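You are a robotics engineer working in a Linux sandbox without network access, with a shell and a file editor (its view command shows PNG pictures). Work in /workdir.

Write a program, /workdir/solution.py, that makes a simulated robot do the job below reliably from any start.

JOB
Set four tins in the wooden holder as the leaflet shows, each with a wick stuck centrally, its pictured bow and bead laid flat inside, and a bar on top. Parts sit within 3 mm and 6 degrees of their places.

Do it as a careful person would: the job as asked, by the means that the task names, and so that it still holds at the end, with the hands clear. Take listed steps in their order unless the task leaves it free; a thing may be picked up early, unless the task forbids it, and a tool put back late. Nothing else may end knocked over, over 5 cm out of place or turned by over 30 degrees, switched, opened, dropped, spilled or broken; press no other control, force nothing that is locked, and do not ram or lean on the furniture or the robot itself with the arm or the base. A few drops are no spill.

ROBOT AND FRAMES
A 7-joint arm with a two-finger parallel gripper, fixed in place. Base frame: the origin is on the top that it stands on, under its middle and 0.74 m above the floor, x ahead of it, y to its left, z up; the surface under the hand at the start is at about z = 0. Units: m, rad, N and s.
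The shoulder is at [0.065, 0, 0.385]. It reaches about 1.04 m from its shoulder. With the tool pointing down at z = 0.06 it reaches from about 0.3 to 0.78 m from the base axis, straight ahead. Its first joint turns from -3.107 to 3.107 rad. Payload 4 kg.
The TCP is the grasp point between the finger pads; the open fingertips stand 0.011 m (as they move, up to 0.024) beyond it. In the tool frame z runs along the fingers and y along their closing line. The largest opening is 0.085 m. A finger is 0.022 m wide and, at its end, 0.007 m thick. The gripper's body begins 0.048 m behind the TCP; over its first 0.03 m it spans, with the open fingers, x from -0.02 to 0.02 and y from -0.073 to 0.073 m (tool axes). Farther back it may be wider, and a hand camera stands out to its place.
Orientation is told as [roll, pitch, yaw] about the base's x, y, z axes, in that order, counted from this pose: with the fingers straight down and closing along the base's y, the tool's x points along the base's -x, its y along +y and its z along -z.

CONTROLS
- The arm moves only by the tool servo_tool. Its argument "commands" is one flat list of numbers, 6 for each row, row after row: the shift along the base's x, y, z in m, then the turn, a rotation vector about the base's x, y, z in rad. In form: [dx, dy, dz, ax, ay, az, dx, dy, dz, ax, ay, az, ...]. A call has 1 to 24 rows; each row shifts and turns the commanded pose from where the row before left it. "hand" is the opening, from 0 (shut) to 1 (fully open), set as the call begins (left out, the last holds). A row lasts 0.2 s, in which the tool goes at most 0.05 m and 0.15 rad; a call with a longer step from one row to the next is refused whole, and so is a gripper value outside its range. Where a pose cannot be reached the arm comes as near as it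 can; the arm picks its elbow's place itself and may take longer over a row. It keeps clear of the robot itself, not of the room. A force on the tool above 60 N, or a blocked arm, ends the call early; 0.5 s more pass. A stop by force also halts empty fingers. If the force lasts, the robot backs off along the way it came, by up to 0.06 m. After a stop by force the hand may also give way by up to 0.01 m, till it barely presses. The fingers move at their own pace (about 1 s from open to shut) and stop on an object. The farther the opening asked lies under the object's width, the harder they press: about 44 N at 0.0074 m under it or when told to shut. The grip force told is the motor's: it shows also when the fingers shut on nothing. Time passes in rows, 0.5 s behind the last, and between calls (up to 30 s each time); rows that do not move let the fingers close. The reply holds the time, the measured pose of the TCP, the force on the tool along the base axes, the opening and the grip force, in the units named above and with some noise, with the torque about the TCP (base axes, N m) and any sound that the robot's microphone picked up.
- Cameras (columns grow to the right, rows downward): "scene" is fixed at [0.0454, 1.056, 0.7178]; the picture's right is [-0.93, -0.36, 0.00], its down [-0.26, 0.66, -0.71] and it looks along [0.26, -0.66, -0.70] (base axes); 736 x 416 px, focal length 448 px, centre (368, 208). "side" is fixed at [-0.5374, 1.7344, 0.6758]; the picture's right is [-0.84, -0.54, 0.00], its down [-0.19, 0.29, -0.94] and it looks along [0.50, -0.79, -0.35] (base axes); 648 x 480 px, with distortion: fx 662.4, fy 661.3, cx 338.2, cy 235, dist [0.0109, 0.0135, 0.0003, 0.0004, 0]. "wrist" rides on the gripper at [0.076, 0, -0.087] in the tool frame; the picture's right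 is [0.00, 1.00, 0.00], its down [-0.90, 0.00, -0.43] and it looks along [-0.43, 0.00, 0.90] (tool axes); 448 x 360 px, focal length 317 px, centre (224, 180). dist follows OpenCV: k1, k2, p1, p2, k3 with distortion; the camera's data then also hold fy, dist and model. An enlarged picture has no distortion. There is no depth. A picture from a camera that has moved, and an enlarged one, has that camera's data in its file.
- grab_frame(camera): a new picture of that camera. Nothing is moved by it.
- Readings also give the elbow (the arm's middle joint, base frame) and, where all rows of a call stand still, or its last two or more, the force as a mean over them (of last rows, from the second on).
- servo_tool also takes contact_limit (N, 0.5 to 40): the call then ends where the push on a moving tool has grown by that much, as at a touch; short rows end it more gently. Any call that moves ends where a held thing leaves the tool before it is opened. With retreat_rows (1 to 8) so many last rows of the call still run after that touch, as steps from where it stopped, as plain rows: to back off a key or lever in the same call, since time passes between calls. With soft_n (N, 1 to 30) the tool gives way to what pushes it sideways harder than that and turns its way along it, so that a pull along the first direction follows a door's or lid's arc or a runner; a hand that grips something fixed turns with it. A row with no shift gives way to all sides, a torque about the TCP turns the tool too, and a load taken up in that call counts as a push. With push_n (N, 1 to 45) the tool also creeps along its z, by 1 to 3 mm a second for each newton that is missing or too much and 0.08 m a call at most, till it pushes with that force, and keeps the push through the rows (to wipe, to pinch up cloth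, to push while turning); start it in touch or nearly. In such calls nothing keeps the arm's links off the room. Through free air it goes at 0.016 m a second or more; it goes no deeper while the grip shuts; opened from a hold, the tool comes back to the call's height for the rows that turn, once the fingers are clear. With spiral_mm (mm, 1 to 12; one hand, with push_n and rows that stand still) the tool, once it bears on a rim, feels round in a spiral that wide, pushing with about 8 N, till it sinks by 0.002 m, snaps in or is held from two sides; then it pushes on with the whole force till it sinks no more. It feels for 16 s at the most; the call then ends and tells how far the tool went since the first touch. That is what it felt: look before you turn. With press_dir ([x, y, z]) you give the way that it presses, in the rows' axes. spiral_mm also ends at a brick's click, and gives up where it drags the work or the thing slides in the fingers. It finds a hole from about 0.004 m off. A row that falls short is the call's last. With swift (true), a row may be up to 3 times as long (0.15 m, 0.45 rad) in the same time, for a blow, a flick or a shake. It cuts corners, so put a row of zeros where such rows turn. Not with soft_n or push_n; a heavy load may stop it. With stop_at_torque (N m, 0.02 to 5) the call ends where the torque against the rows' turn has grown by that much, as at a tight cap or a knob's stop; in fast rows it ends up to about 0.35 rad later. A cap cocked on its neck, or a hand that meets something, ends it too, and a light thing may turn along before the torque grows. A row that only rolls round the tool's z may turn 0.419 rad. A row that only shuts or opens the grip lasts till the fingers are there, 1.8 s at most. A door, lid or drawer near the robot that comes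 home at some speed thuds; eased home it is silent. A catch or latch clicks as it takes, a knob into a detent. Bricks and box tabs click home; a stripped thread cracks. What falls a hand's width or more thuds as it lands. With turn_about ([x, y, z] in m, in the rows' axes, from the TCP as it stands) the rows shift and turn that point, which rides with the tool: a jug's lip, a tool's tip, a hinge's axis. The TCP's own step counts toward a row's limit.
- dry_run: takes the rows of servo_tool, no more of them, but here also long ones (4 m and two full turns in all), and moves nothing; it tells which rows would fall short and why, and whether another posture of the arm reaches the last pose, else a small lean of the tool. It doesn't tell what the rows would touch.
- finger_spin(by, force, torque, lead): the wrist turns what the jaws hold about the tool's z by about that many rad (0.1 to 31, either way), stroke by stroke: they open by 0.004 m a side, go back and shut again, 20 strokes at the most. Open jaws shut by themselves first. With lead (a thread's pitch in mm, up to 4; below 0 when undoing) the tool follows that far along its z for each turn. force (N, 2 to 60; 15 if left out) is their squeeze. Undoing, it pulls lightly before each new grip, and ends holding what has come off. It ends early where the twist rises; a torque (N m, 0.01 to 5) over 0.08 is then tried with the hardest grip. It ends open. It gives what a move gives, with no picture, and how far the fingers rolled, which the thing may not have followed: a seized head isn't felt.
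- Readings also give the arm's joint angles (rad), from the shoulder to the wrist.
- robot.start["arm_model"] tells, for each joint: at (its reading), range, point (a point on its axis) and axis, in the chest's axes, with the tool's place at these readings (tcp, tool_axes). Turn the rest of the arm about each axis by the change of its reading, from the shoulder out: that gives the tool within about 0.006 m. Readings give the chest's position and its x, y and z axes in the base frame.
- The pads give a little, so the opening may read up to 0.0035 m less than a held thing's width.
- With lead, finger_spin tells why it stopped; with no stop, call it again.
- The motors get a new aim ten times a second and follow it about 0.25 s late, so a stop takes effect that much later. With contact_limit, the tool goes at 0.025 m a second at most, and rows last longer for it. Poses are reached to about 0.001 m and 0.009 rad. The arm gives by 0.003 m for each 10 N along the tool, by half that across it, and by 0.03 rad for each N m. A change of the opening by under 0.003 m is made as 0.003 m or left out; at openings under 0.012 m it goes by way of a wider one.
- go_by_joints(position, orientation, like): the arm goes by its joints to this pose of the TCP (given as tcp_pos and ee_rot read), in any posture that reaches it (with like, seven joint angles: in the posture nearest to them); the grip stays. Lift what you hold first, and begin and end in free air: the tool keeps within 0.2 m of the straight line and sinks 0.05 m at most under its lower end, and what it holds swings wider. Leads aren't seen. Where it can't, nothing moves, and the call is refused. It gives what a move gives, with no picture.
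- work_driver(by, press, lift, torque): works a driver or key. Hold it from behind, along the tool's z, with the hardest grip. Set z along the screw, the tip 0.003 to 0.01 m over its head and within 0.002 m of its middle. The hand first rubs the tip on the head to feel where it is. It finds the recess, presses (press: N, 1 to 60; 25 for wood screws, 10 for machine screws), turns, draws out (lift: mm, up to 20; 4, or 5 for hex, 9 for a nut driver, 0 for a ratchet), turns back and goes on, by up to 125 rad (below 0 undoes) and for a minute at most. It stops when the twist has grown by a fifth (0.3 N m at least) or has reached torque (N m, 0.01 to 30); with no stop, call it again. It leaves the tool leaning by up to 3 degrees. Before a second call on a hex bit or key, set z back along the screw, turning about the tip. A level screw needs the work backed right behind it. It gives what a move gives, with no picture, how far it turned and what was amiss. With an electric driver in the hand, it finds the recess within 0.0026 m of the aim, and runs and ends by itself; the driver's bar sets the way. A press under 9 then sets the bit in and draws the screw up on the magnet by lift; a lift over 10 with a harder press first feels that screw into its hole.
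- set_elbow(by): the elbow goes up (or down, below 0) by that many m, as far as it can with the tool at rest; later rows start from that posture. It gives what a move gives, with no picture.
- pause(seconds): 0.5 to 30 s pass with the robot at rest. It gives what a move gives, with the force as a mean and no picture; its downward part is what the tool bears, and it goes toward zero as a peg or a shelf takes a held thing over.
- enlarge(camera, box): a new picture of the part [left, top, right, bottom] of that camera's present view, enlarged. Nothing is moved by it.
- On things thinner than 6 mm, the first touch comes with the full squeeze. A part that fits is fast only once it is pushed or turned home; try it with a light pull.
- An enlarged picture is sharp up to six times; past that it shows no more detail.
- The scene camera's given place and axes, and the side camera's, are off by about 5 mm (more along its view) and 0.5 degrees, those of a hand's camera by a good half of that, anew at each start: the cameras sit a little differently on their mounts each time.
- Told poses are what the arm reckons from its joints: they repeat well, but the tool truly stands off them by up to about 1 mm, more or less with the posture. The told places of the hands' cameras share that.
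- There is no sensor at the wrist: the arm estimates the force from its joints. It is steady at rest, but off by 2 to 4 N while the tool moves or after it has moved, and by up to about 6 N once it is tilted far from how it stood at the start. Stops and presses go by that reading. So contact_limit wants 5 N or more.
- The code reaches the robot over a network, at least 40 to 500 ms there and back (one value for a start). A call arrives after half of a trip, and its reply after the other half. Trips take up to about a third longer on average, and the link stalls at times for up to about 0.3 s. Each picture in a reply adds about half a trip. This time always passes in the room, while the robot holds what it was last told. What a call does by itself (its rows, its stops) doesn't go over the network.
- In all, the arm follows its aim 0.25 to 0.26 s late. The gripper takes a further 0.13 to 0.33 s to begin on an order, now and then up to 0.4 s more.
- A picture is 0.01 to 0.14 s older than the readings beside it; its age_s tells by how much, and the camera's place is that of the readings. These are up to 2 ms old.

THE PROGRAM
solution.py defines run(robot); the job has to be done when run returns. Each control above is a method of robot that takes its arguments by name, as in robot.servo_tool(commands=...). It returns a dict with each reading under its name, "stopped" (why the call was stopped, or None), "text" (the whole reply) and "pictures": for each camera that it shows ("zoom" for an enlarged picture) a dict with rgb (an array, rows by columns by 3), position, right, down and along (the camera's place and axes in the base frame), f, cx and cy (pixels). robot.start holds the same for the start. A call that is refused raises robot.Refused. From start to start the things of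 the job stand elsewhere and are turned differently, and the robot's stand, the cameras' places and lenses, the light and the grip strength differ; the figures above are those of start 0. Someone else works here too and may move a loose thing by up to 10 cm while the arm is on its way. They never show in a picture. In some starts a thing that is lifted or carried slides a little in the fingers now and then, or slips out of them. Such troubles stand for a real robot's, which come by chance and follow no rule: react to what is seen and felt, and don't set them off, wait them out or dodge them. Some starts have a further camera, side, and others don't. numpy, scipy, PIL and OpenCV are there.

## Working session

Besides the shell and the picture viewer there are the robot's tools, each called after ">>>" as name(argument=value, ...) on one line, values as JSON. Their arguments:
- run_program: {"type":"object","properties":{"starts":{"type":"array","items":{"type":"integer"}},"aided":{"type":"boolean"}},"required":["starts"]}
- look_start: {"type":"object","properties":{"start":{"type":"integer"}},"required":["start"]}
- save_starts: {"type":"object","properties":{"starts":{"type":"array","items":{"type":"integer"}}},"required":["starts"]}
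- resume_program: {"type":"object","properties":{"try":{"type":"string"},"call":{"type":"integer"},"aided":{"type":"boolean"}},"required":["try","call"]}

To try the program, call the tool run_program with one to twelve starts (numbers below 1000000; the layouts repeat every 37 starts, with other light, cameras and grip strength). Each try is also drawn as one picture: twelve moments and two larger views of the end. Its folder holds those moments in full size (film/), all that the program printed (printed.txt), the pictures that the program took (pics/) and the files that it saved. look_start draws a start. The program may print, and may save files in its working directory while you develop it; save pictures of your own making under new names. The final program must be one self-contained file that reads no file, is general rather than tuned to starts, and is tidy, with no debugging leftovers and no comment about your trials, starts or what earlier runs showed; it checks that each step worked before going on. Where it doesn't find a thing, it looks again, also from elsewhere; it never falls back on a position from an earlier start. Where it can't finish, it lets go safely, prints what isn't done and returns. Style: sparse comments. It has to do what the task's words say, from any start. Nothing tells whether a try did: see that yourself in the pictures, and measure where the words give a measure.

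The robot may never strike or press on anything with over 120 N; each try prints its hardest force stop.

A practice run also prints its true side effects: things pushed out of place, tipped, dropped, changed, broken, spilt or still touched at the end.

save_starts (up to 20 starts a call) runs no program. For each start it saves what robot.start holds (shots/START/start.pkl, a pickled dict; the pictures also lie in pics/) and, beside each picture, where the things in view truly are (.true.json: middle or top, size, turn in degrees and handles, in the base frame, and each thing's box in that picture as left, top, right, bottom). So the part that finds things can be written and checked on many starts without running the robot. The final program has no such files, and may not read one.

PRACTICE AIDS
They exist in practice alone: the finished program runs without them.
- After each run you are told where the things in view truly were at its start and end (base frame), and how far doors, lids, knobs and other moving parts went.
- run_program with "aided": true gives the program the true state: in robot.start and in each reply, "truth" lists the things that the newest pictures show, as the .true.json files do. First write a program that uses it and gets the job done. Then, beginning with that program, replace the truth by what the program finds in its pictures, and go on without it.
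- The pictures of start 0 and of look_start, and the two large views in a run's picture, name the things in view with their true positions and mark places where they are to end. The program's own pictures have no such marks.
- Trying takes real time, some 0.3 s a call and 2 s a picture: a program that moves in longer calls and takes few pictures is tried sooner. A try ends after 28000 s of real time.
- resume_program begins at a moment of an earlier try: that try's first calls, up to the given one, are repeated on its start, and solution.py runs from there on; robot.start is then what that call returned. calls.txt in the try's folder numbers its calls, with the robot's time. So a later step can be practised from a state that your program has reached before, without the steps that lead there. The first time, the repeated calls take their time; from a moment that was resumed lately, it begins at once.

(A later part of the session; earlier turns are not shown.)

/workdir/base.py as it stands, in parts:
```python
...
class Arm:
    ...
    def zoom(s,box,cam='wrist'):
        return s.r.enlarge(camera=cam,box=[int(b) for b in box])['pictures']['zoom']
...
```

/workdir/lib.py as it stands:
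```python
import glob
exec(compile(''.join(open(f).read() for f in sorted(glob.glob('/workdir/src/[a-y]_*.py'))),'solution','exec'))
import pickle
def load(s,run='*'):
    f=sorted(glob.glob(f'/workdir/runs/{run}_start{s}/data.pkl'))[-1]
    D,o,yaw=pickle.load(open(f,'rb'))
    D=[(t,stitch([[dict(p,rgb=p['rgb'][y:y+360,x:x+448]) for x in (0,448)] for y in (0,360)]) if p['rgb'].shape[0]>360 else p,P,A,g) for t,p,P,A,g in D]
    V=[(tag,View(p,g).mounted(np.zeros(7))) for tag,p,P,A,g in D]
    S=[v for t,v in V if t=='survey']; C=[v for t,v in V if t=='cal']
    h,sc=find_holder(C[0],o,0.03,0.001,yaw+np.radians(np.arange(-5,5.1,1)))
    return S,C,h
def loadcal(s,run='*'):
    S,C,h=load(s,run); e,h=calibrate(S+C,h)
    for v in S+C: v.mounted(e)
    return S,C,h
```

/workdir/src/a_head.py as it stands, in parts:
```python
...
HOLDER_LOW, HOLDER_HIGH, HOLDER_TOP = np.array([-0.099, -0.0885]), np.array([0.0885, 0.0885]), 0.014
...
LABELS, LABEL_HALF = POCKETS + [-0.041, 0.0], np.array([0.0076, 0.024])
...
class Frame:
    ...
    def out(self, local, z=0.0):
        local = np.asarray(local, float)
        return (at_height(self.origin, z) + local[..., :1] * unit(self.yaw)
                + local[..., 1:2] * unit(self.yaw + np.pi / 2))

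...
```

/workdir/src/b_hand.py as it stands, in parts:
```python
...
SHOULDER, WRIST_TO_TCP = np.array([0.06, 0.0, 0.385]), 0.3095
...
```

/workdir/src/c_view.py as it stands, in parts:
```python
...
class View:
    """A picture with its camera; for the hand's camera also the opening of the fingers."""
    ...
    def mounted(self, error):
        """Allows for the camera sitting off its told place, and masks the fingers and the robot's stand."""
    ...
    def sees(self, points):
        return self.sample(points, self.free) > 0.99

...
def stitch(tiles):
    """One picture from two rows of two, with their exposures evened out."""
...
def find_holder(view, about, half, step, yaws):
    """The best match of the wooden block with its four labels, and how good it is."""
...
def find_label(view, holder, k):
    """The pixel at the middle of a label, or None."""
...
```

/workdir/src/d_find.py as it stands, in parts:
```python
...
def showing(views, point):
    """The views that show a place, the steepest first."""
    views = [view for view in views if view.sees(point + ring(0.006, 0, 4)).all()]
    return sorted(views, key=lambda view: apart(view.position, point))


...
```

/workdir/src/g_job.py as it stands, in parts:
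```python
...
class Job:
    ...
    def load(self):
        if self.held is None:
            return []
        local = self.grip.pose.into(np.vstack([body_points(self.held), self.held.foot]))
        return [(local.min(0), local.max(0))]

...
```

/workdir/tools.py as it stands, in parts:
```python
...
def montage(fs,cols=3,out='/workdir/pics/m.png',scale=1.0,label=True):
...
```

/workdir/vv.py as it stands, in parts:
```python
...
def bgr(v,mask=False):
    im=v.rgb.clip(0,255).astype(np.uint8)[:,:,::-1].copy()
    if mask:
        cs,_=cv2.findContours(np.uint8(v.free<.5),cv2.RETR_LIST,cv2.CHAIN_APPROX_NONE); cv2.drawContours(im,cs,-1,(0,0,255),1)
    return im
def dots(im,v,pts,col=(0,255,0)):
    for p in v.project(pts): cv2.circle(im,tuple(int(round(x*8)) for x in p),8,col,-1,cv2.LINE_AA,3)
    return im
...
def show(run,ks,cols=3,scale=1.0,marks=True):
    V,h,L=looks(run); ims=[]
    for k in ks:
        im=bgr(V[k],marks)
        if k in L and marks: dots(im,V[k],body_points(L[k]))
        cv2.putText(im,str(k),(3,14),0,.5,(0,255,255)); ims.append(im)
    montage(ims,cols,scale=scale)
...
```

>>> run_program(starts=[0,1,4,7,9,11])

```text
start 0: the program ran to its end; ended at 1931 s after 1241 calls; force stops 0; side effects: none; picture: runs/071_start0/film.png
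truly, at the start (base frame, m): unwicked tin middle [0.212, 0.672, 0.013], turned -129.0 degrees; tabbed wick middle [0.19, 0.301, 0.027], turned -136.0 degrees; puffy black bow middle [0.251, 0.247, 0.008], turned -80.0 degrees; large yellow bead middle [0.209, 0.201, 0.011], turned -90.0 degrees; wick bar middle [0.468, 0.701, 0.006], turned 145.0 degrees; unwicked tin middle [0.073, 0.474, 0.013], turned 24.0 degrees; tabbed wick middle [0.37, 0.261, 0.027], turned 70.0 degrees; puffy red bow middle [0.167, 0.247, 0.008], turned -105.0 degrees; large green bead middle [0.293, 0.201, 0.011], turned -90.0 degrees; wick bar middle [0.348, 0.554, 0.006], turned -97.0 degrees; unwicked tin middle [0.39, 0.443, 0.013], turned 142.0 degrees; tabbed wick middle [0.391, 0.089, 0.027], turned -164.0 degrees; puffy blue bow middle [0.293, 0.247, 0.008], turned -90.0 degrees; large pink bead middle [0.167, 0.201, 0.011], turned -90.0 degrees; wick bar middle [0.25, 0.568, 0.006], turned 98.0 degrees; unwicked tin middle [0.072, 0.671, 0.013], turned -63.0 degrees
truly, at the end (base frame, m): unwicked tin middle [0.282, 0.358, 0.019], turned -143.0 degrees; tabbed wick middle [0.28, 0.443, 0.035], turned -116.0 degrees; puffy black bow middle [0.294, 0.443, 0.013], turned -87.0 degrees; large yellow bead middle [0.268, 0.444, 0.016], turned -146.0 degrees; wick bar middle [0.28, 0.358, 0.035], turned -89.0 degrees; unwicked tin middle [0.282, 0.443, 0.019], turned 0.0 degrees; tabbed wick middle [0.279, 0.358, 0.035], turned 117.0 degrees; puffy red bow middle [0.294, 0.358, 0.013], turned -91.0 degrees; large green bead middle [0.267, 0.358, 0.016], turned -142.0 degrees; wick bar middle [0.187, 0.442, 0.035], turned -90.0 degrees; unwicked tin middle [0.189, 0.357, 0.019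], turned 165.0 degrees; tabbed wick middle [0.187, 0.442, 0.035], turned -89.0 degrees; puffy blue bow middle [0.201, 0.442, 0.013], turned -90.0 degrees; large pink bead middle [0.176, 0.443, 0.016], turned 70.0 degrees; wick bar middle [0.28, 0.443, 0.035], turned 90.0 degrees; unwicked tin middle [0.189, 0.443, 0.019], turned -79.0 degrees
All four tins are ready.
real 972

start 1: the program ran to its end; ended at 3145 s after 2117 calls; force stops 0; side effects: none; picture: runs/071_start1/film.png
truly, at the start (base frame, m): unwicked tin middle [0.375, 0.343, 0.013], turned 173.0 degrees; tabbed wick middle [0.363, 0.204, 0.004], turned -84.0 degrees; puffy black bow middle [0.251, 0.247, 0.008], turned -80.0 degrees; large yellow bead middle [0.209, 0.201, 0.011], turned -90.0 degrees; wick bar middle [-0.007, 0.548, 0.006], turned -80.0 degrees; unwicked tin middle [0.057, 0.393, 0.013], turned -152.0 degrees; tabbed wick middle [0.084, 0.318, 0.027], turned 37.0 degrees; puffy red bow middle [0.167, 0.247, 0.008], turned -105.0 degrees; large green bead middle [0.293, 0.201, 0.011], turned -90.0 degrees; wick bar middle [0.322, 0.65, 0.006], turned 147.0 degrees; unwicked tin middle [0.202, 0.683, 0.013], turned 3.0 degrees; tabbed wick middle [0.286, 0.087, 0.027], turned 178.0 degrees; puffy blue bow middle [0.293, 0.247, 0.008], turned -90.0 degrees; large pink bead middle [0.167, 0.201, 0.011], turned -90.0 degrees; wick bar middle [0.084, 0.553, 0.006], turned -61.0 degrees; unwicked tin middle [0.343, 0.558, 0.013], turned -26.0 degrees
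truly, at the end (base frame, m): unwicked tin middle [0.281, 0.443, 0.019], turned -177.0 degrees; tabbed wick middle [0.188, 0.357, 0.035], turned 66.0 degrees; puffy black bow middle [0.293, 0.443, 0.013], turned -92.0 degrees; large yellow bead middle [0.267, 0.444, 0.016], turned -111.0 degrees; wick bar middle [0.188, 0.443, 0.035], turned -90.0 degrees; unwicked tin middle [0.19, 0.443, 0.019], turned -166.0 degrees; tabbed wick middle [0.279, 0.443, 0.035], turned 29.0 degrees; puffy red bow middle [0.294, 0.356, 0.013], turned -90.0 degrees; large green bead middle [0.268, 0.357, 0.016], turned -120.0 degrees; wick bar middle [0.322, 0.65, 0.006], turned 147.0 degrees; unwicked tin middle [0.19, 0.357, 0.019], turned 2.0 degrees; tabbed wick middle [0.28, 0.357, 0.035], turned -142.0 degrees; puffy blue bow middle [0.202, 0.443, 0.013], turned -90.0 degrees; large pink bead middle [0.177, 0.443, 0.016], turned 72.0 degrees; wick bar middle [0.135, 0.512, 0.006], turned -17.0 degrees; unwicked tin middle [0.281, 0.357, 0.019], turned -28.0 degrees
bow 3: the arm was stopped: stopped in row 3: the held thing left the tool; the commanded pose is now the measured one
bead 2: the arm was stopped: stopped in row 7: the held thing left the tool; the commanded pose is now the measured one
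bar 2: the grip on a bar failed
bar 2: the arm was stopped: stopped in row 2: the held thing left the tool; the commanded pose is now the measured one
bead 2: the arm did not reach its pose
bead 2: the arm did not reach its pose
bead 2: the arm did not reach its pose
bead 2: the arm did not reach its pose
bead 2: the arm did not reach its pose
Stopping: bead 2 could not be put in
Not done: bar 2, bar 3, bar 4
real 1598

start 4: the program ran to its end; ended at 3152 s after 2525 calls; force stops 0; side effects: none; picture: runs/071_start4/film.png
truly, at the start (base frame, m): unwicked tin middle [0.274, 0.756, 0.013], turned 74.0 degrees; tabbed wick middle [0.417, 0.117, 0.027], turned 157.0 degrees; puffy black bow middle [0.251, 0.307, 0.008], turned -84.0 degrees; large yellow bead middle [0.205, 0.264, 0.011], turned -94.0 degrees; wick bar middle [0.523, 0.753, 0.006], turned -137.0 degrees; unwicked tin middle [0.1, 0.562, 0.013], turned 29.0 degrees; tabbed wick middle [0.408, 0.179, 0.004], turned -86.0 degrees; puffy red bow middle [0.167, 0.313, 0.008], turned -109.0 degrees; large green bead middle [0.289, 0.258, 0.011], turned -94.0 degrees; wick bar middle [0.338, 0.686, 0.006], turned -5.0 degrees; unwicked tin middle [0.199, 0.64, 0.013], turned -7.0 degrees; tabbed wick middle [0.405, 0.448, 0.027], turned -19.0 degrees; puffy blue bow middle [0.292, 0.304, 0.008], turned -94.0 degrees; large pink bead middle [0.163, 0.267, 0.011], turned -94.0 degrees; wick bar middle [0.419, 0.572, 0.006], turned 9.0 degrees; unwicked tin middle [0.423, 0.757, 0.013], turned -171.0 degrees
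truly, at the end (base frame, m): unwicked tin middle [0.331, 0.407, 0.019], turned 63.0 degrees; tabbed wick middle [0.33, 0.407, 0.035], turned -154.0 degrees; puffy black bow middle [0.343, 0.492, 0.013], turned -90.0 degrees; large yellow bead middle [0.316, 0.492, 0.016], turned -148.0 degrees; wick bar middle [0.106, 0.43, 0.006], turned -90.0 degrees; unwicked tin middle [0.332, 0.492, 0.019], turned -1.0 degrees; tabbed wick middle [0.237, 0.408, 0.035], turned 66.0 degrees; puffy red bow middle [0.343, 0.407, 0.013], turned -90.0 degrees; large green bead middle [0.317, 0.407, 0.016], turned -143.0 degrees; wick bar middle [0.33, 0.406, 0.035], turned 90.0 degrees; unwicked tin middle [0.239, 0.493, 0.019], turned -8.0 degrees; tabbed wick middle [0.237, 0.493, 0.035], turned 26.0 degrees; puffy blue bow middle [0.251, 0.493, 0.013], turned -91.0 degrees; large pink bead middle [0.225, 0.493, 0.016], turned 180.0 degrees; wick bar middle [0.238, 0.492, 0.035], turned 91.0 degrees; unwicked tin middle [0.239, 0.407, 0.019], turned -156.0 degrees
bead 4: the bead slipped out
bead 4: a bead is not where it was
bead 4: the grip on a bead failed
bar 4: the arm was stopped: stopped in row 5: the held thing left the tool; the commanded pose is now the measured one
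bar 4: a bar is not where it was
bar 4: the grip on a bar failed
bar 4: a bar is not where it was
Stopping: bead 4 does not come right
Not done: wick 4, bar 4
real 1783

start 7: the program crashed; ended at 64 s after 94 calls; force stops 0; side effects: none; picture: runs/071_start7/film.png
truly, at the start (base frame, m): unwicked tin middle [0.147, 0.636, 0.013], turned 106.0 degrees; tabbed wick middle [0.111, 0.25, 0.027], turned 172.0 degrees; puffy black bow middle [0.251, 0.247, 0.008], turned -80.0 degrees; large yellow bead middle [0.209, 0.201, 0.011], turned -90.0 degrees; wick bar middle [0.351, 0.48, 0.006], turned 100.0 degrees; unwicked tin middle [0.489, 0.673, 0.013], turned 3.0 degrees; tabbed wick middle [0.366, 0.173, 0.027], turned 12.0 degrees; puffy red bow middle [0.167, 0.247, 0.008], turned -105.0 degrees; large green bead middle [0.293, 0.201, 0.011], turned -90.0 degrees; wick bar middle [0.253, 0.562, 0.006], turned 114.0 degrees; unwicked tin middle [0.093, 0.33, 0.013], turned -83.0 degrees; tabbed wick middle [0.179, 0.135, 0.007], turned 0.0 degrees; puffy blue bow middle [0.293, 0.247, 0.008], turned -90.0 degrees; large pink bead middle [0.167, 0.201, 0.011], turned -90.0 degrees; wick bar middle [0.069, 0.717, 0.006], turned 166.0 degrees; unwicked tin middle [0.06, 0.42, 0.013], turned 48.0 degrees
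truly, at the end (base frame, m): unwicked tin middle [0.147, 0.636, 0.013], turned 106.0 degrees; tabbed wick middle [0.111, 0.25, 0.027], turned 172.0 degrees; puffy black bow middle [0.251, 0.247, 0.008], turned -80.0 degrees; large yellow bead middle [0.209, 0.201, 0.011], turned -90.0 degrees; wick bar middle [0.351, 0.48, 0.006], turned 100.0 degrees; unwicked tin middle [0.489, 0.673, 0.013], turned 3.0 degrees; tabbed wick middle [0.366, 0.173, 0.027], turned 12.0 degrees; puffy red bow middle [0.167, 0.247, 0.008], turned -105.0 degrees; large green bead middle [0.293, 0.201, 0.011], turned -90.0 degrees; wick bar middle [0.253, 0.562, 0.006], turned 114.0 degrees; unwicked tin middle [0.093, 0.33, 0.013], turned -83.0 degrees; tabbed wick middle [0.179, 0.135, 0.007], turned 0.0 degrees; puffy blue bow middle [0.293, 0.247, 0.008], turned -90.0 degrees; large pink bead middle [0.167, 0.201, 0.011], turned -90.0 degrees; wick bar middle [0.069, 0.717, 0.006], turned 166.0 degrees; unwicked tin middle [0.06, 0.42, 0.013], turned 48.0 degrees
Stopping: the holder's labels were not seen often enough
Not done: tin 1, tin 2, tin 3, tin 4, wick 1, wick 2, wick 3, wick 4, bow 1, bow 2, bow 3, bow 4, bead 1, bead 2, bead 3, bead 4, bar 1, bar 2, bar 3, bar 4
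Traceback (most recent call last):
  File "solution.py", line 2266, in run
    pickle.dump((VIEWS,job.mount,job.holder.origin,job.holder.yaw),open('views.pkl','wb'))
                                 ^^^^^^^^^^
AttributeError: 'Job' object has no attribute 'holder'

start 9: the program ran to its end; ended at 836 s after 751 calls; force stops 0; side effects: none; picture: runs/071_start9/film.png
truly, at the start (base frame, m): unwicked tin middle [0.427, 0.608, 0.013], turned 109.0 degrees; tabbed wick middle [0.146, 0.322, 0.004], turned 103.0 degrees; puffy black bow middle [0.301, 0.347, 0.008], turned -80.0 degrees; large yellow bead middle [0.259, 0.301, 0.011], turned -90.0 degrees; wick bar middle [0.195, 0.767, 0.006], turned 135.0 degrees; unwicked tin middle [0.28, 0.801, 0.013], turned 91.0 degrees; tabbed wick middle [0.225, 0.47, 0.033], turned 98.0 degrees; puffy red bow middle [0.217, 0.347, 0.008], turned -105.0 degrees; large green bead middle [0.343, 0.301, 0.011], turned -90.0 degrees; wick bar middle [0.347, 0.699, 0.006], turned -164.0 degrees; unwicked tin middle [0.428, 0.49, 0.013], turned 178.0 degrees; tabbed wick middle [0.138, 0.373, 0.027], turned 85.0 degrees; puffy blue bow middle [0.343, 0.347, 0.008], turned -90.0 degrees; large pink bead middle [0.217, 0.301, 0.011], turned -90.0 degrees; wick bar middle [0.538, 0.758, 0.006], turned 19.0 degrees; unwicked tin middle [0.431, 0.815, 0.013], turned -167.0 degrees
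truly, at the end (base frame, m): unwicked tin middle [0.239, 0.543, 0.019], turned 123.0 degrees; tabbed wick middle [0.146, 0.322, 0.004], turned 103.0 degrees; puffy black bow middle [0.301, 0.347, 0.008], turned -80.0 degrees; large yellow bead middle [0.259, 0.301, 0.011], turned -90.0 degrees; wick bar middle [0.195, 0.767, 0.006], turned 135.0 degrees; unwicked tin middle [0.331, 0.457, 0.019], turned 76.0 degrees; tabbed wick middle [0.219, 0.465, 0.032], turned 93.0 degrees; puffy red bow middle [0.217, 0.347, 0.008], turned -105.0 degrees; large green bead middle [0.343, 0.301, 0.011], turned -90.0 degrees; wick bar middle [0.347, 0.699, 0.006], turned -164.0 degrees; unwicked tin middle [0.331, 0.543, 0.019], turned 178.0 degrees; tabbed wick middle [0.138, 0.373, 0.027], turned 85.0 degrees; puffy blue bow middle [0.343, 0.347, 0.008], turned -90.0 degrees; large pink bead middle [0.217, 0.301, 0.011], turned -90.0 degrees; wick bar middle [0.538, 0.758, 0.006], turned 19.0 degrees; unwicked tin middle [0.249, 0.483, 0.028], turned -119.0 degrees
tin 4: the arm was stopped: stopped in row 3: the held thing left the tool; the commanded pose is now the measured one
tin 4: the arm was stopped: stopped in row 3: the held thing left the tool; the commanded pose is now the measured one
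tin 4: the arm was stopped: stopped in row 3: the held thing left the tool; the commanded pose is now the measured one
tin 4: the arm was stopped: stopped in row 3: the held thing left the tool; the commanded pose is now the measured one
tin 4: the arm was stopped: stopped in row 3: the held thing left the tool; the commanded pose is now the measured one
tin 4: the arm was stopped: stopped in row 10: the held thing left the tool; the commanded pose is now the measured one
Stopping: tin 4 could not be put in
Not done: tin 4, wick 1, wick 2, wick 3, wick 4, bow 1, bow 2, bow 3, bow 4, bead 1, bead 2, bead 3, bead 4, bar 1, bar 2, bar 3, bar 4
real 644

start 11: the program ran to its end; ended at 1836 s after 1271 calls; force stops 0; side effects: none; picture: runs/071_start11/film.png
truly, at the start (base frame, m): unwicked tin middle [0.439, 0.287, 0.013], turned 2.0 degrees; tabbed wick middle [0.347, 0.178, 0.027], turned -70.0 degrees; puffy black bow middle [0.494, 0.067, 0.008], turned -125.0 degrees; large yellow bead middle [0.431, 0.065, 0.011], turned -135.0 degrees; wick bar middle [0.745, 0.206, 0.006], turned 87.0 degrees; unwicked tin middle [0.801, 0.315, 0.013], turned 124.0 degrees; tabbed wick middle [0.363, 0.08, 0.027], turned 59.0 degrees; puffy red bow middle [0.434, 0.127, 0.008], turned -150.0 degrees; large green bead middle [0.491, 0.006, 0.011], turned -135.0 degrees; wick bar middle [0.67, 0.368, 0.006], turned 119.0 degrees; unwicked tin middle [0.652, 0.054, 0.013], turned -79.0 degrees; tabbed wick middle [0.483, -0.096, 0.004], turned -121.0 degrees; puffy blue bow middle [0.524, 0.038, 0.008], turned -135.0 degrees; large pink bead middle [0.402, 0.095, 0.011], turned -135.0 degrees; wick bar middle [0.735, 0.446, 0.006], turned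 -167.0 degrees; unwicked tin middle [0.911, 0.293, 0.013], turned -141.0 degrees
truly, at the end (base frame, m): unwicked tin middle [0.654, 0.184, 0.019], turned -11.0 degrees; tabbed wick middle [0.592, 0.125, 0.035], turned -65.0 degrees; puffy black bow middle [0.662, 0.175, 0.013], turned -135.0 degrees; large yellow bead middle [0.645, 0.194, 0.016], turned 179.0 degrees; wick bar middle [0.587, 0.252, 0.035], turned 46.0 degrees; unwicked tin middle [0.593, 0.123, 0.019], turned 105.0 degrees; tabbed wick middle [0.587, 0.251, 0.035], turned 92.0 degrees; puffy red bow middle [0.602, 0.115, 0.013], turned -136.0 degrees; large green bead middle [0.583, 0.134, 0.016], turned 169.0 degrees; wick bar middle [0.653, 0.185, 0.035], turned 45.0 degrees; unwicked tin middle [0.589, 0.25, 0.019], turned -45.0 degrees; tabbed wick middle [0.527, 0.19, 0.035], turned -6.0 degrees; puffy blue bow middle [0.597, 0.242, 0.013], turned -135.0 degrees; large pink bead middle [0.578, 0.26, 0.016], turned -170.0 degrees; wick bar middle [0.526, 0.19, 0.035], turned -135.0 degrees; unwicked tin middle [0.528, 0.189, 0.019], turned -53.0 degrees
wick 4: the arm was stopped: stopped in row 24: the arm was blocked (forearm on something outside); the commanded pose is now the measured one
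All four tins are ready.
real 999
```

```bash
cd /workdir; echo == 7; cat runs/071_start7/log.txt | cut -c1-200; ./tr 071 7 1 100 | head -40; echo == 9; ./lg 071 9 170 | awk '$1+0>=250 || /^!!/' | head -40; grep -A22 -m1 STOCK runs/071_start9/log.txt | grep wick
```

```text
== 7
!! Stopping: the holder's labels were not seen often enough
!! Not done: tin 1, tin 2, tin 3, tin 4, wick 1, wick 2, wick 3, wick 4, bow 1, bow 2, bow 3, bow 4, bead 1, bead 2, bead 3, bead 4, bar 1, bar 2, bar 3, bar 4
1 1s 1 [0 0 0 0 0 0] -> [528.5 180.1 310.4] [0 0 0] q [-0.03 0.63 -0.67 1.44 0.4 1.22 2.45] F [0 0 0] 0.0851 
2 2s 1 [0 0 0 0 0 0] -> [528.5 180.1 310.4] [0 0 0] q [-0.03 0.63 -0.67 1.44 0.4 1.22 2.45] F [0 0 0] 0.0851 
3 7s 21 [-120.9 -106.5 -10.5 678.9 50.3 -2279.3] -> [407.4 73.5 300.6] [2 447 -2356] q [-0.48 0.1 -0.42 2.28 -0.58 0.55 1.32] F [1 -0 -1] 0.0851 
4 8s 1 [0 0 0 0 0 0] -> [407.6 73.7 300.6] [2 445 -2354] q [-0.48 0.1 -0.42 2.27 -0.58 0.55 1.32] F [1 -0 -1] 0.0851 
9 11s 13 [-151.7 -5.2 -0.7 10.7 80.5 1305.7] -> [256 68.6 299.1] [0 447 -1051] q [-0.6 0.14 -0.46 2.24 -0.33 1.08 2.43] F [-0 -2 -2] 0.0851 
10 12s 1 [0 0 0 0 0 0] -> [256.1 68.7 299.1] [-1 447 -1051] q [-0.6 0.14 -0.46 2.24 -0.33 1.08 2.42] F [-0 -2 -2] 0.0851 
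15 17s 18 [-166.2 176.3 31.4 -556.5 -83.6 -746.2] -> [89.3 245.1 329.7] [0 -80 -1833] q [0.5 0.06 -0.96 2.1 0.04 1.09 -0.18] F [1 -2 -1] 0.0851 
16 18s 1 [0 0 0 0 0 0] -> [89.6 245.1 329.7] [-2 -82 -1832] q [0.5 0.06 -0.96 2.1 0.04 1.09 -0.18] F [1 -2 -1] 0.0851 
21 22s 15 [-9 2.7 -29.8 542.2 378.9 1499] -> [80.9 247.5 300.2] [3 447 -262] q [-0.07 0.28 -1.2 2.25 -0.23 0.88 1.9] F [-3 0 -1] 0.0851 
22 23s 1 [0 0 0 0 0 0] -> [80.8 247.4 300.2] [1 447 -262] q [-0.07 0.28 -1.2 2.25 -0.23 0.88 1.9] F [-3 0 -1] 0.0851 
27 26s 9 [175.1 -18.9 -0.3 11.8 -11.7 -784.6] -> [256.2 228.6 300.9] [0 443 -1046] q [-0.39 0.27 -0.95 2.18 -0.31 0.82 1.77] F [-1 -1 -1] 0.0851 
28 26s 1 [0 0 0 0 0 0] -> [255.8 228.6 300.8] [0 443 -1044] q [-0.39 0.27 -0.95 2.18 -0.31 0.82 1.77] F [-1 -1 -1] 0.0851 
33 30s 13 [151.8 5 -0.9 -7.9 -79.4 -1310.3] -> [407.7 233.9 299.3] [4 449 -2358] q [0.12 0.18 -0.44 2.19 -0.08 0.35 0.31] F [1 -1 0] 0.0851 
34 31s 1 [0 0 0 0 0 0] -> [407.6 233.9 299.3] [5 449 -2356] q [0.12 0.18 -0.44 2.19 -0.07 0.35 0.31] F [1 -1 1] 0.0851 
39 33s 6 [6.5 154.6 0.6 -0 6.6 263.8] -> [413.6 389.1 299.5] [-5 441 -2098] q [0.46 0.41 -0.4 1.87 0.1 0.47 0.17] F [2 -0 -1] 0.0851 
40 34s 1 [0 0 0 0 0 0] -> [413.7 388.6 299.8] [-5 441 -2100] q [0.46 0.41 -0.4 1.87 0.1 0.47 0.17] F [2 -0 -1] 0.0851 
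45 36s 7 [-181.9 -3.2 0.1 2.2 -5.1 265.3] -> [231.4 384.9 300] [2 447 -1827] q [0.59 0.2 -0.56 2.18 0.07 0.35 0.14] F [3 -0 0] 0.0851 
46 37s 1 [0 0 0 0 0 0] -> [231.7 385 299.9] [2 445 -1827] q [0.59 0.2 -0.56 2.18 0.07 0.36 0.14] F [3 0 0] 0.0851 
51 40s 6 [-173.5 0.4 0 -0 6.8 518.8] -> [58.1 385.3 300] [4 442 -1311] q [0.66 0.17 -0.87 2.25 -0.03 0.36 0.36] F [-0 -1 -0] 0.0851 
52 40s 1 [0 0 0 0 0 0] -> [58.6 385.6 299.9] [2 444 -1311] q [0.66 0.17 -0.87 2.25 -0.03 0.36 0.36] F [-0 -1 -0] 0.0851 
57 43s 6 [-8.6 158.7 0 0.8 1.3 -258.9] -> [49.8 544.7 299.7] [-6 443 -1569] q [1.33 0.43 -0.36 1.82 0.35 0.49 -0.32] F [1 -0 0] 0.0851 
58 44s 1 [0 0 0 0 0 0] -> [50 544.3 299.8] [-5 445 -1567] q [1.33 0.43 -0.36 1.83 0.35 0.49 -0.32] F [1 -0 0] 0.0851 
63 46s 7 [181.8 1.1 0.1 -0.7 -5.2 -267.7] -> [232.2 545.4 299.5] [-2 445 -1838] q [1.02 0.48 -0.33 1.74 0.28 0.52 -0.19] F [1 -1 -1] 0.0851 
64 47s 1 [0 0 0 0 0 0] -> [231.7 545.5 299.8] [0 447 -1836] q [1.02 0.48 -0.32 1.74 0.28 0.52 -0.19] F [2 -0 -1] 0.0851 
69 50s 7 [182.4 3 0.1 -2.1 0.2 -258.4] -> [414.2 548.7 299.6] [5 445 -2091] q [0.83 0.64 -0.26 1.44 0.24 0.64 -0.12] F [1 0 0] 0.0851 
70 50s 1 [0 0 0 0 0 0] -> [414.2 548.7 299.6] [7 445 -2091] q [0.83 0.64 -0.26 1.44 0.24 0.64 -0.12] F [1 0 0] 0.0851 
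75 53s 6 [-0.1 149.8 0.3 3.1 5.5 -0.4] -> [413.1 698.4 300.2] [-3 443 -2096] q [1.04 0.95 -0.21 0.79 0.25 0.97 -0.17] F [1 -1 -1] 0.0851 
76 54s 1 [0 0 0 0 0 0] -> [413.4 697.7 300.2] [-3 445 -2096] q [1.04 0.95 -0.22 0.8 0.25 0.96 -0.17] F [1 -1 -1] 0.0851 
81 56s 7 [-181.6 -2.3 -0.3 -0.8 -1.9 262.1] -> [232.5 696.1 300.2] [-2 447 -1836] q [1.2 0.78 -0.26 1.17 0.29 0.78 -0.2] F [1 -0 -1] 0.0851 
82 57s 1 [0 0 0 0 0 0] -> [232.7 695.6 300.3] [-2 447 -1836] q [1.2 0.78 -0.26 1.17 0.29 0.78 -0.2] F [1 1 -2] 0.0851 
87 60s 7 [-182.7 -1.3 -0.4 -2.2 -0.9 264.3] -> [49.3 694.2 300.1] [4 442 -1571] q [1.43 0.73 -0.3 1.26 0.33 0.75 -0.24] F [1 0 -1] 0.0851 
88 60s 1 [0 0 0 0 0 0] -> [49.8 694.2 299.6] [3 440 -1573] q [1.43 0.73 -0.3 1.26 0.33 0.75 -0.24] F [1 0 -1] 0.0851 
93 63s 3 [0 0 40 0 0 0] -> [49.7 694.2 339.7] [4 442 -1572] q [1.42 0.7 -0.32 1.19 0.31 0.85 -0.22] F [1 0 -1] 0.0851 
94 64s 1 [0 0 0 0 0 0] -> [49.8 694.2 339.3] [4 440 -1572] q [1.42 0.7 -0.32 1.19 0.31 0.85 -0.22] F [1 0 -1] 0.0851 
== 9
!! tin 4: the arm was stopped: stopped in row 3: the held thing left the tool; the commanded pose is now the measured one
310s STOCK 236 
310s PLAN None wick [-59.97 -31.44 5.22] yaw -0.0 ax [-0.06 0.04 1. ] sc 0.83 cost 0.0 DFalse RFalse lean [ 0. -0. 0.] twist 0.07 w 0.018
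347s look #13 wick [-59.88 -31.39 5.21] yaw -0.0 ax [-0.06 0.04 1. ] sc 0.97 d [0.09 0.05] 0.0 
351s feel [ 0.11 -0.41 -26.02] False z 61.3 F [-2.5 -1.4 -2. ]
356s STOP stopped in row 3: the held thing left the tool; the commanded pose is now the measured one gap 0.0
!! tin 4: the arm was stopped: stopped in row 3: the held thing left the tool; the commanded pose is now the measured one
423s STOCK 311 
423s PLAN None wick [-63.07 -32.16 5.05] yaw -0.0 ax [-0.04 0.04 1. ] sc 0.60 cost 0.0 DTrue RFalse lean [ 0. -0. 0.] twist 0.07 w 0.018
460s look #14 wick [-62.8 -31.63 5.05] yaw -0.0 ax [-0.05 0.04 1. ] sc 0.68 d [0.27 0.53] 0.0 
464s feel [ -0.06 0.11 -26.05] False z 61.2 F [-0.9 -1.8 0.5]
469s STOP stopped in row 3: the held thing left the tool; the commanded pose is now the measured one gap 0.0
!! tin 4: the arm was stopped: stopped in row 3: the held thing left the tool; the commanded pose is now the measured one
534s STOCK 412 
534s PLAN None wick [-65.13 -32.6 6. ] yaw -0.0 ax [-0.03 0.03 1. ] sc 0.58 cost 0.0 DTrue RFalse lean [ 0. -0. 0.] twist 0.07 w 0.018
570s look #15 wick [-65.12 -31.92 6. ] yaw -0.0 ax [-0.03 0.03 1. ] sc 0.63 d [0.01 0.68] 0.0 
575s feel [ 0.1 -0.45 -26.06] False z 61.6 F [-0.7 -0.9 0.3]
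583s STOP stopped in row 3: the held thing left the tool; the commanded pose is now the measured one gap 0.0
!! tin 4: the arm was stopped: stopped in row 3: the held thing left the tool; the commanded pose is now the measured one
644s STOCK 514 
644s PLAN None wick [-66.02 -33.78 6. ] yaw -0.0 ax [-0.03 0.02 1. ] sc 0.55 cost 0.0 DTrue RFalse lean [ 0. -0. 0.] twist 0.07 w 0.018
681s look #16 wick [-65.96 -33.32 6. ] yaw -0.0 ax [-0.03 0.02 1. ] sc 0.58 d [0.06 0.47] 0.0 
685s feel [ -0.34 -0.57 -26.15] False z 61.9 F [-0.2 -1. -1.5]
692s STOP stopped in row 3: the held thing left the tool; the commanded pose is now the measured one gap 0.0
!! tin 4: the arm was stopped: stopped in row 3: the held thing left the tool; the commanded pose is now the measured one
756s STOCK 609 
756s PLAN 3 tin [145.53 314.74 0. ] yaw -0.0 sc 0.99 cost 1.27 DFalse RFalse lean [ 33. -19. 0.] twist -0.12 w 0.072
792s look #17 tin [145.44 315.25 0. ] yaw -0.0 sc 1.00 d [-0.09 0.51] 0.0 
796s feel [ 6.29 10.9 -15.61] False z 32.8 F [-0.8 -0.5 1.6]
804s took gap 0.0568 13.9 q [ 1.2 1.4 -0. 0.7 0.3 0.4 -0.3]
810s feel [-0.22 0.27 -9.4 ] False z 32.9 F [-1.6 -1. 0.4]
814s parked
814s PLAN 3 tin [-180. 60. 0.] yaw 30.0 sc 1.00 cost 0.0 DTrue RFalse lean [ 0. -0. 0.] twist 0.08 w 0.072
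819s look #18 tin [-182.68 59.03 0. ] yaw 30.0 sc 1.00 d [-2.68 -0.97] 0.0 
825s feel [ -0.53 -0.05 -19.97] False z 33.3 F [-1.6 -0.7 -1.5]
831s took gap 0.0568 12.2 q [ 1.3 1. -0.3 1.4 0.3 0.8 -0.2]
833s STOP stopped in row 10: the held thing left the tool; the commanded pose is now the measured one gap 0.0537
!! tin 4: the arm was stopped: stopped in row 10: the held thing left the tool; the commanded pose is now the measured one
!! Stopping: tin 4 could not be put in
!! Not done: tin 4, wick 1, wick 2, wick 3, wick 4, bow 1, bow 2, bow 3, bow 4, bead 1, bead 2, bead 3, bead 4, bar 1, bar 2, bar 3, bar 4
    wick [-148.11 -126.86    0.  ] yaw -0.0 ax [-0. -0.  1.] sc 0.98 
    wick [  55.11 -307.01    0.  ] yaw -0.0 ax [-0.    0.01  1.  ] sc 0.97 
    wick [-59.94 -30.99   6.  ] yaw -0.0 ax [-0.03  0.02  1.  ] sc 0.79 
    wick [-114.01 -174.2     5.95] yaw -173.2 ax [-0.99 -0.12 -0.08] sc 0.94 
```

View /workdir/runs/071_start7/film.png

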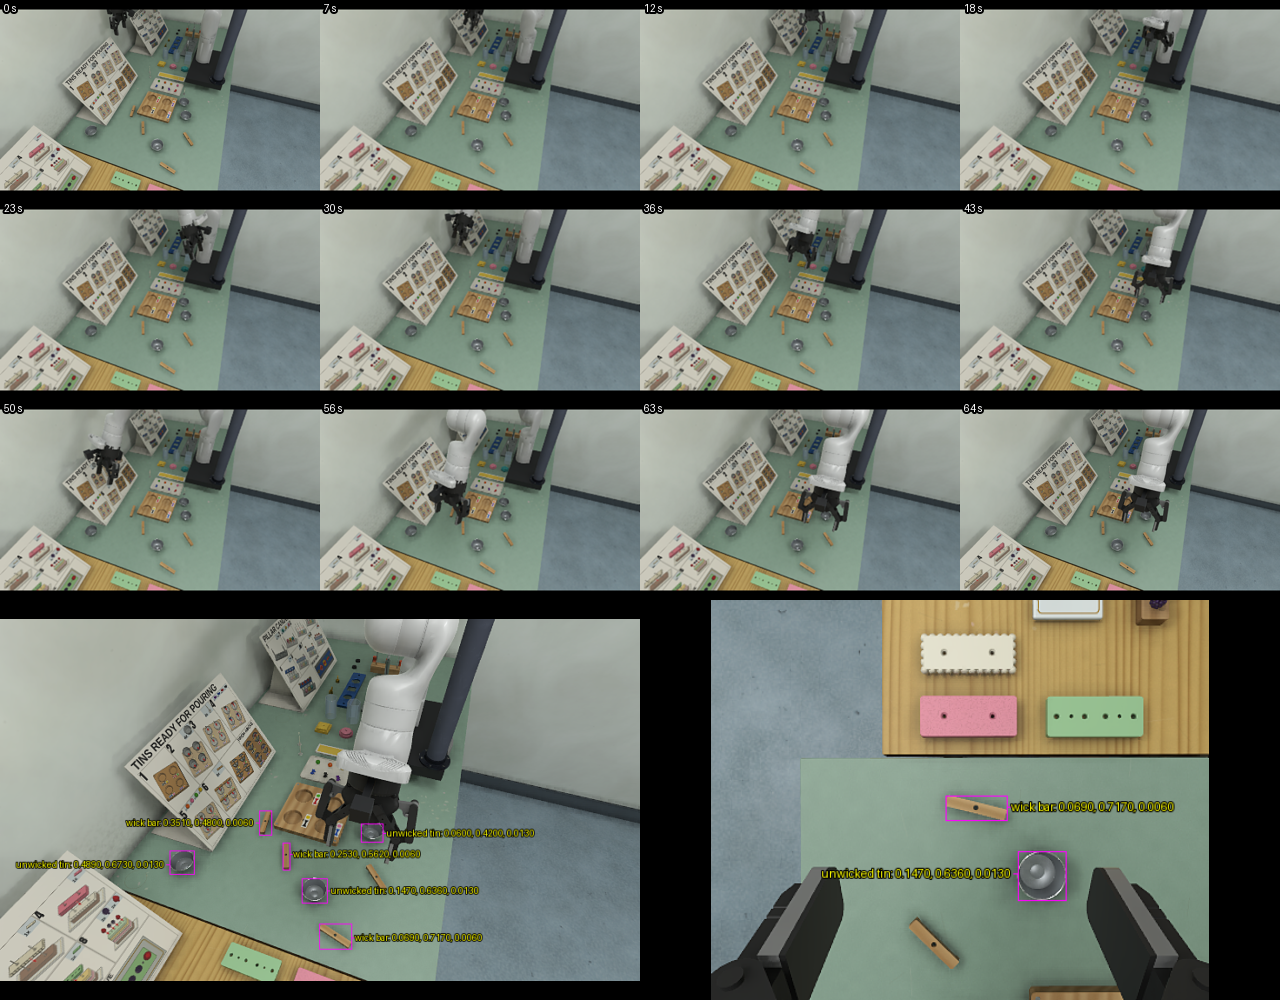

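```bash
cd /workdir; ls runs/071_start7/pics | head -12; cat runs/071_start7/pics/$(ls runs/071_start7/pics | grep json | sed -n 5p); python -c "
from vv import *
show('runs/071_start9',[12,13,14,15,16],5,marks=False)
"; cp pics/m.png pics/m9.png; ./lg 071 9 170 | awk '$1+0>=215 && $1+0<=260'; ./tr 071 9 200 330 | grep -B8 -A1 -m1 'held thing'
```

```text
000_scene.json
000_scene.png
000_side.json
000_side.png
000_wrist.json
000_wrist.png
006_zoom.json
006_zoom.png
007_zoom.json
007_zoom.png
008_zoom.json
008_zoom.png
{"position": [0.4298, 0.0961, 0.411], "right": [0.7077, -0.7065, 0.0015], "down": [-0.7065, -0.7077, -0.0002], "along": [0.0012, -0.0009, -1.0], "f": 633.7, "cx": 0.0, "cy": 360.0, "age_s": 0.047}216s look #9 tin [ 46.22 -41.38 26.51] yaw -14.7 sc 0.96 d [0.48 0.43] 0.0 
221s feel [ 0.28 0.58 -12.81] True z 38.8 F [-0.6 -0.4 2.1]
228s INSPECT #11 2 | tin [-0.32 0.22] 0.0 m0.13 s1.00
228s PLAN None wick [-59.94 -30.99 6. ] yaw -0.0 ax [-0.03 0.02 1. ] sc 0.79 cost 0.0 DTrue RFalse lean [ 0. -0. 0.] twist 0.07 w 0.018
235s look #12 wick [-59.45 -30.63 6. ] yaw -0.0 ax [-0.03 0.03 1. ] sc 0.94 d [0.49 0.36] 0.0 
241s feel [ 0.1 0.76 -25.97] False z 61.6 F [-0.2 -0.6 -2. ]
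248s STOP stopped in row 3: the held thing left the tool; the commanded pose is now the measured one gap 0.0
289 310s 1 [0 0 0 0 0 0] -> [35.2 720.8 300.6] [0 445 -1042] q [1.3 0.87 -0.46 1.04 0.15 0.9 0.49] F [-0 -2 -2] 0.0853 
295 343s 1 [0 0 0 0 0 0] -> [35.2 720.8 300.7] [2 445 -1042] q [1.3 0.86 -0.46 1.04 0.15 0.9 0.49] F [-0 -2 -2] 0.018 
296 347s 16 [188.3 -249.8 -173.8 -471.7 -72.9 -764.4] -> [223.6 470.9 126.9] [-2 -2 -1831] q [1.16 0.8 -0.11 1.66 0.12 0.69 -0.02] F [-1 -1 -1] 0.018 
298 348s 4 [0 0.2 -39 1.4 -2.4 -1.6] -> [223.5 471.5 87.9] [-2 -2 -1831] q [1.17 0.87 -0.1 1.67 0.13 0.61 -0.03] F [-2 0 -0] 0.018 
299 351s 9 [0.1 -0.4 -26 0 0 0] -> [223.6 470.9 61.7] [-2 -2 -1831] q [1.18 0.92 -0.09 1.67 0.14 0.56 -0.04] F [-2 -1 -2] 0.018 
300 352s 1 [0 0 0 0 0 0] -> [224.7 470.5 61.7] [5 -3 -1840] q [1.18 0.93 -0.08 1.67 0.14 0.56 -0.05] F [0 -3 -1] 0.0024 
301 353s 2 [0 0 0 0 0 0] -> [223.9 471.2 61.5] [3 -2 -1840] q [1.18 0.93 -0.09 1.67 0.14 0.56 -0.04] F [0 -3 -1] 0.0024 
302 354s 3 [0 0 12 0 0 0] -> [222.5 469.2 62.3] [2 -7 -1839] q [1.18 0.92 -0.09 1.67 0.13 0.56 -0.05] F [2 2 -24] 0.0024 
303 356s 3 [0 0 30 0 0 0] -> [223.6 472.2 104.9] [0 6 -1838] q [1.17 0.84 -0.1 1.67 0.13 0.63 -0.04] F [-0 -2 -2] 0.0 stopped in row 3: the held thing left the tool; the commande
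304 357s 3 [0 0 40 0 0 0] -> [223.5 472.2 145.2] [0 4 -1838] q [1.16 0.77 -0.12 1.65 0.12 0.73 -0.03] F [0 -2 -1] 0.0 
```

View /workdir/pics/m9.png

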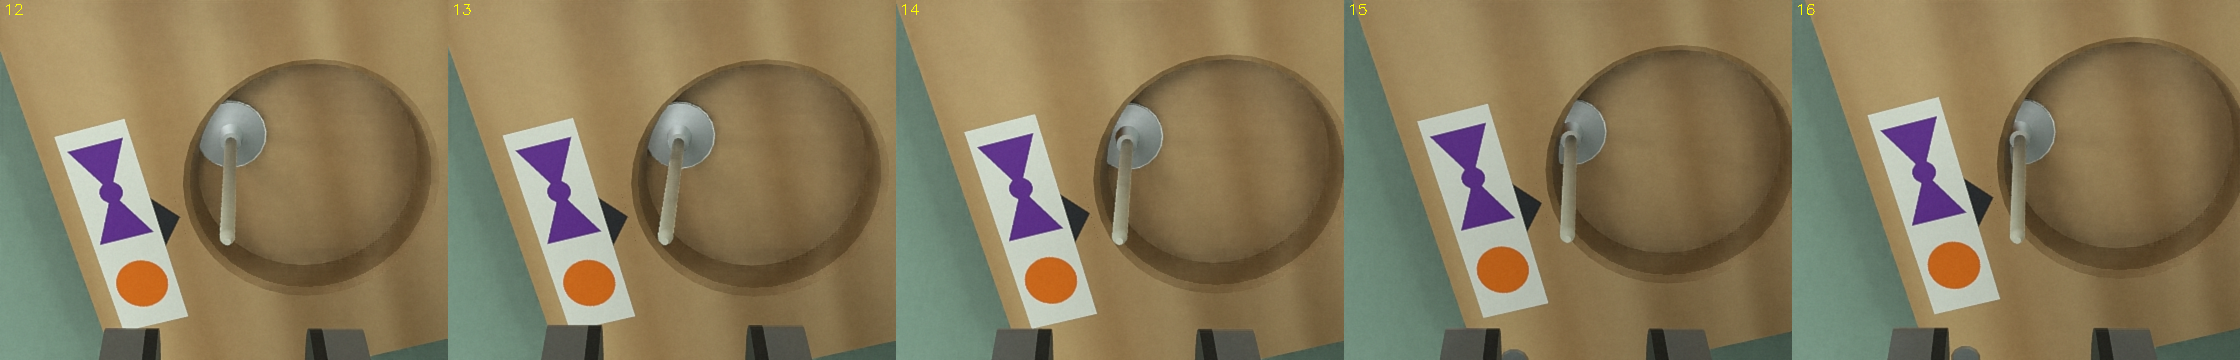

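```bash
cd /workdir; cat > t7.py <<'E'
from vv import *
import json
run='runs/071_start7'
fs=sorted(glob.glob(run+'/pics/*zoom.png'))
def pic(f):
    d=json.load(open(f[:-4]+'.json')); d['rgb']=cv2.imread(f)[:,:,::-1]; return d
P=[pic(f) for f in fs]
V=[View(stitch([[P[i],P[i+1]],[P[i+2],P[i+3]]]),0.085).mounted(np.zeros(7)) for i in range(0,len(P),4)]
holder,score=find_holder(View(pic(run+'/pics/000_scene.png')), SHOULDER, 0.8, 0.004, np.radians(np.arange(0, 360, 4)))
print(len(V),holder,score)
matches = [find_holder(view, holder.origin, 0.04, 0.0015, holder.yaw + np.radians(quarter + np.arange(-6, 6.1, 1.5)))
           for view in showing(V, holder.origin)[:3] for quarter in (0, 90, 180, 270)]
for m in matches: print(m[0].origin,np.degrees(m[0].yaw),m[1])
holder = max(matches, key=lambda match: match[1])[0]
ims=[]
for v in V:
    L=[find_label(v,holder,k) for k in range(4)]
    print([l is not None for l in L],[bool(v.sees(holder.out(LABELS[k],HOLDER_TOP)[None])[0]) for k in range(4)])
    ims.append(dots(bgr(v,True),v,holder.out(LABELS,HOLDER_TOP)))
montage(ims[:12],4,scale=0.45)
E
python t7.py
```

```text
15 Frame(origin=array([0.24, 0.42, 0.  ]), yaw=np.float64(0.0)) 0.9130838513374329
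[0.24 0.4  0.  ] 0.0 0.8801161646842957
[0.24 0.4  0.  ] 90.0 0.7437270283699036
[0.25 0.4  0.  ] 180.0 0.7838068008422852
[0.24 0.4  0.  ] 270.0 0.7428655624389648
[0.24 0.4  0.  ] 0.0 0.8534324765205383
[0.24 0.4  0.  ] 90.0 0.7326672077178955
[0.25 0.4  0.  ] 180.0 0.7800899744033813
[0.24 0.4  0.  ] 270.0 0.7330067753791809
[0.24 0.4  0.  ] 0.0 0.7469313144683838
[0.24 0.4  0.  ] 90.0 0.6655251979827881
[0.25 0.4  0.  ] 180.0 0.6757664084434509
[0.24 0.41 0.  ] 270.0 0.6538530588150024
[False, False, False, False] [False, False, False, False]
[False, False, False, False] [False, False, True, False]
[False, False, False, False] [False, False, False, False]
[False, False, False, False] [True, False, True, True]
[False, True, True, True] [True, True, True, True]
[False, False, False, False] [False, True, True, False]
[False, False, False, False] [False, False, True, False]
[True, True, True, True] [True, True, True, True]
[True, True, False, True] [True, True, False, True]
[True, False, False, False] [True, False, False, True]
[True, True, False, False] [True, True, True, False]
[False, False, False, False] [False, True, False, False]
[False, False, False, False] [False, False, False, False]
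[False, False, False, False] [False, False, False, False]
[False, False, False, False] [False, False, False, False]
```

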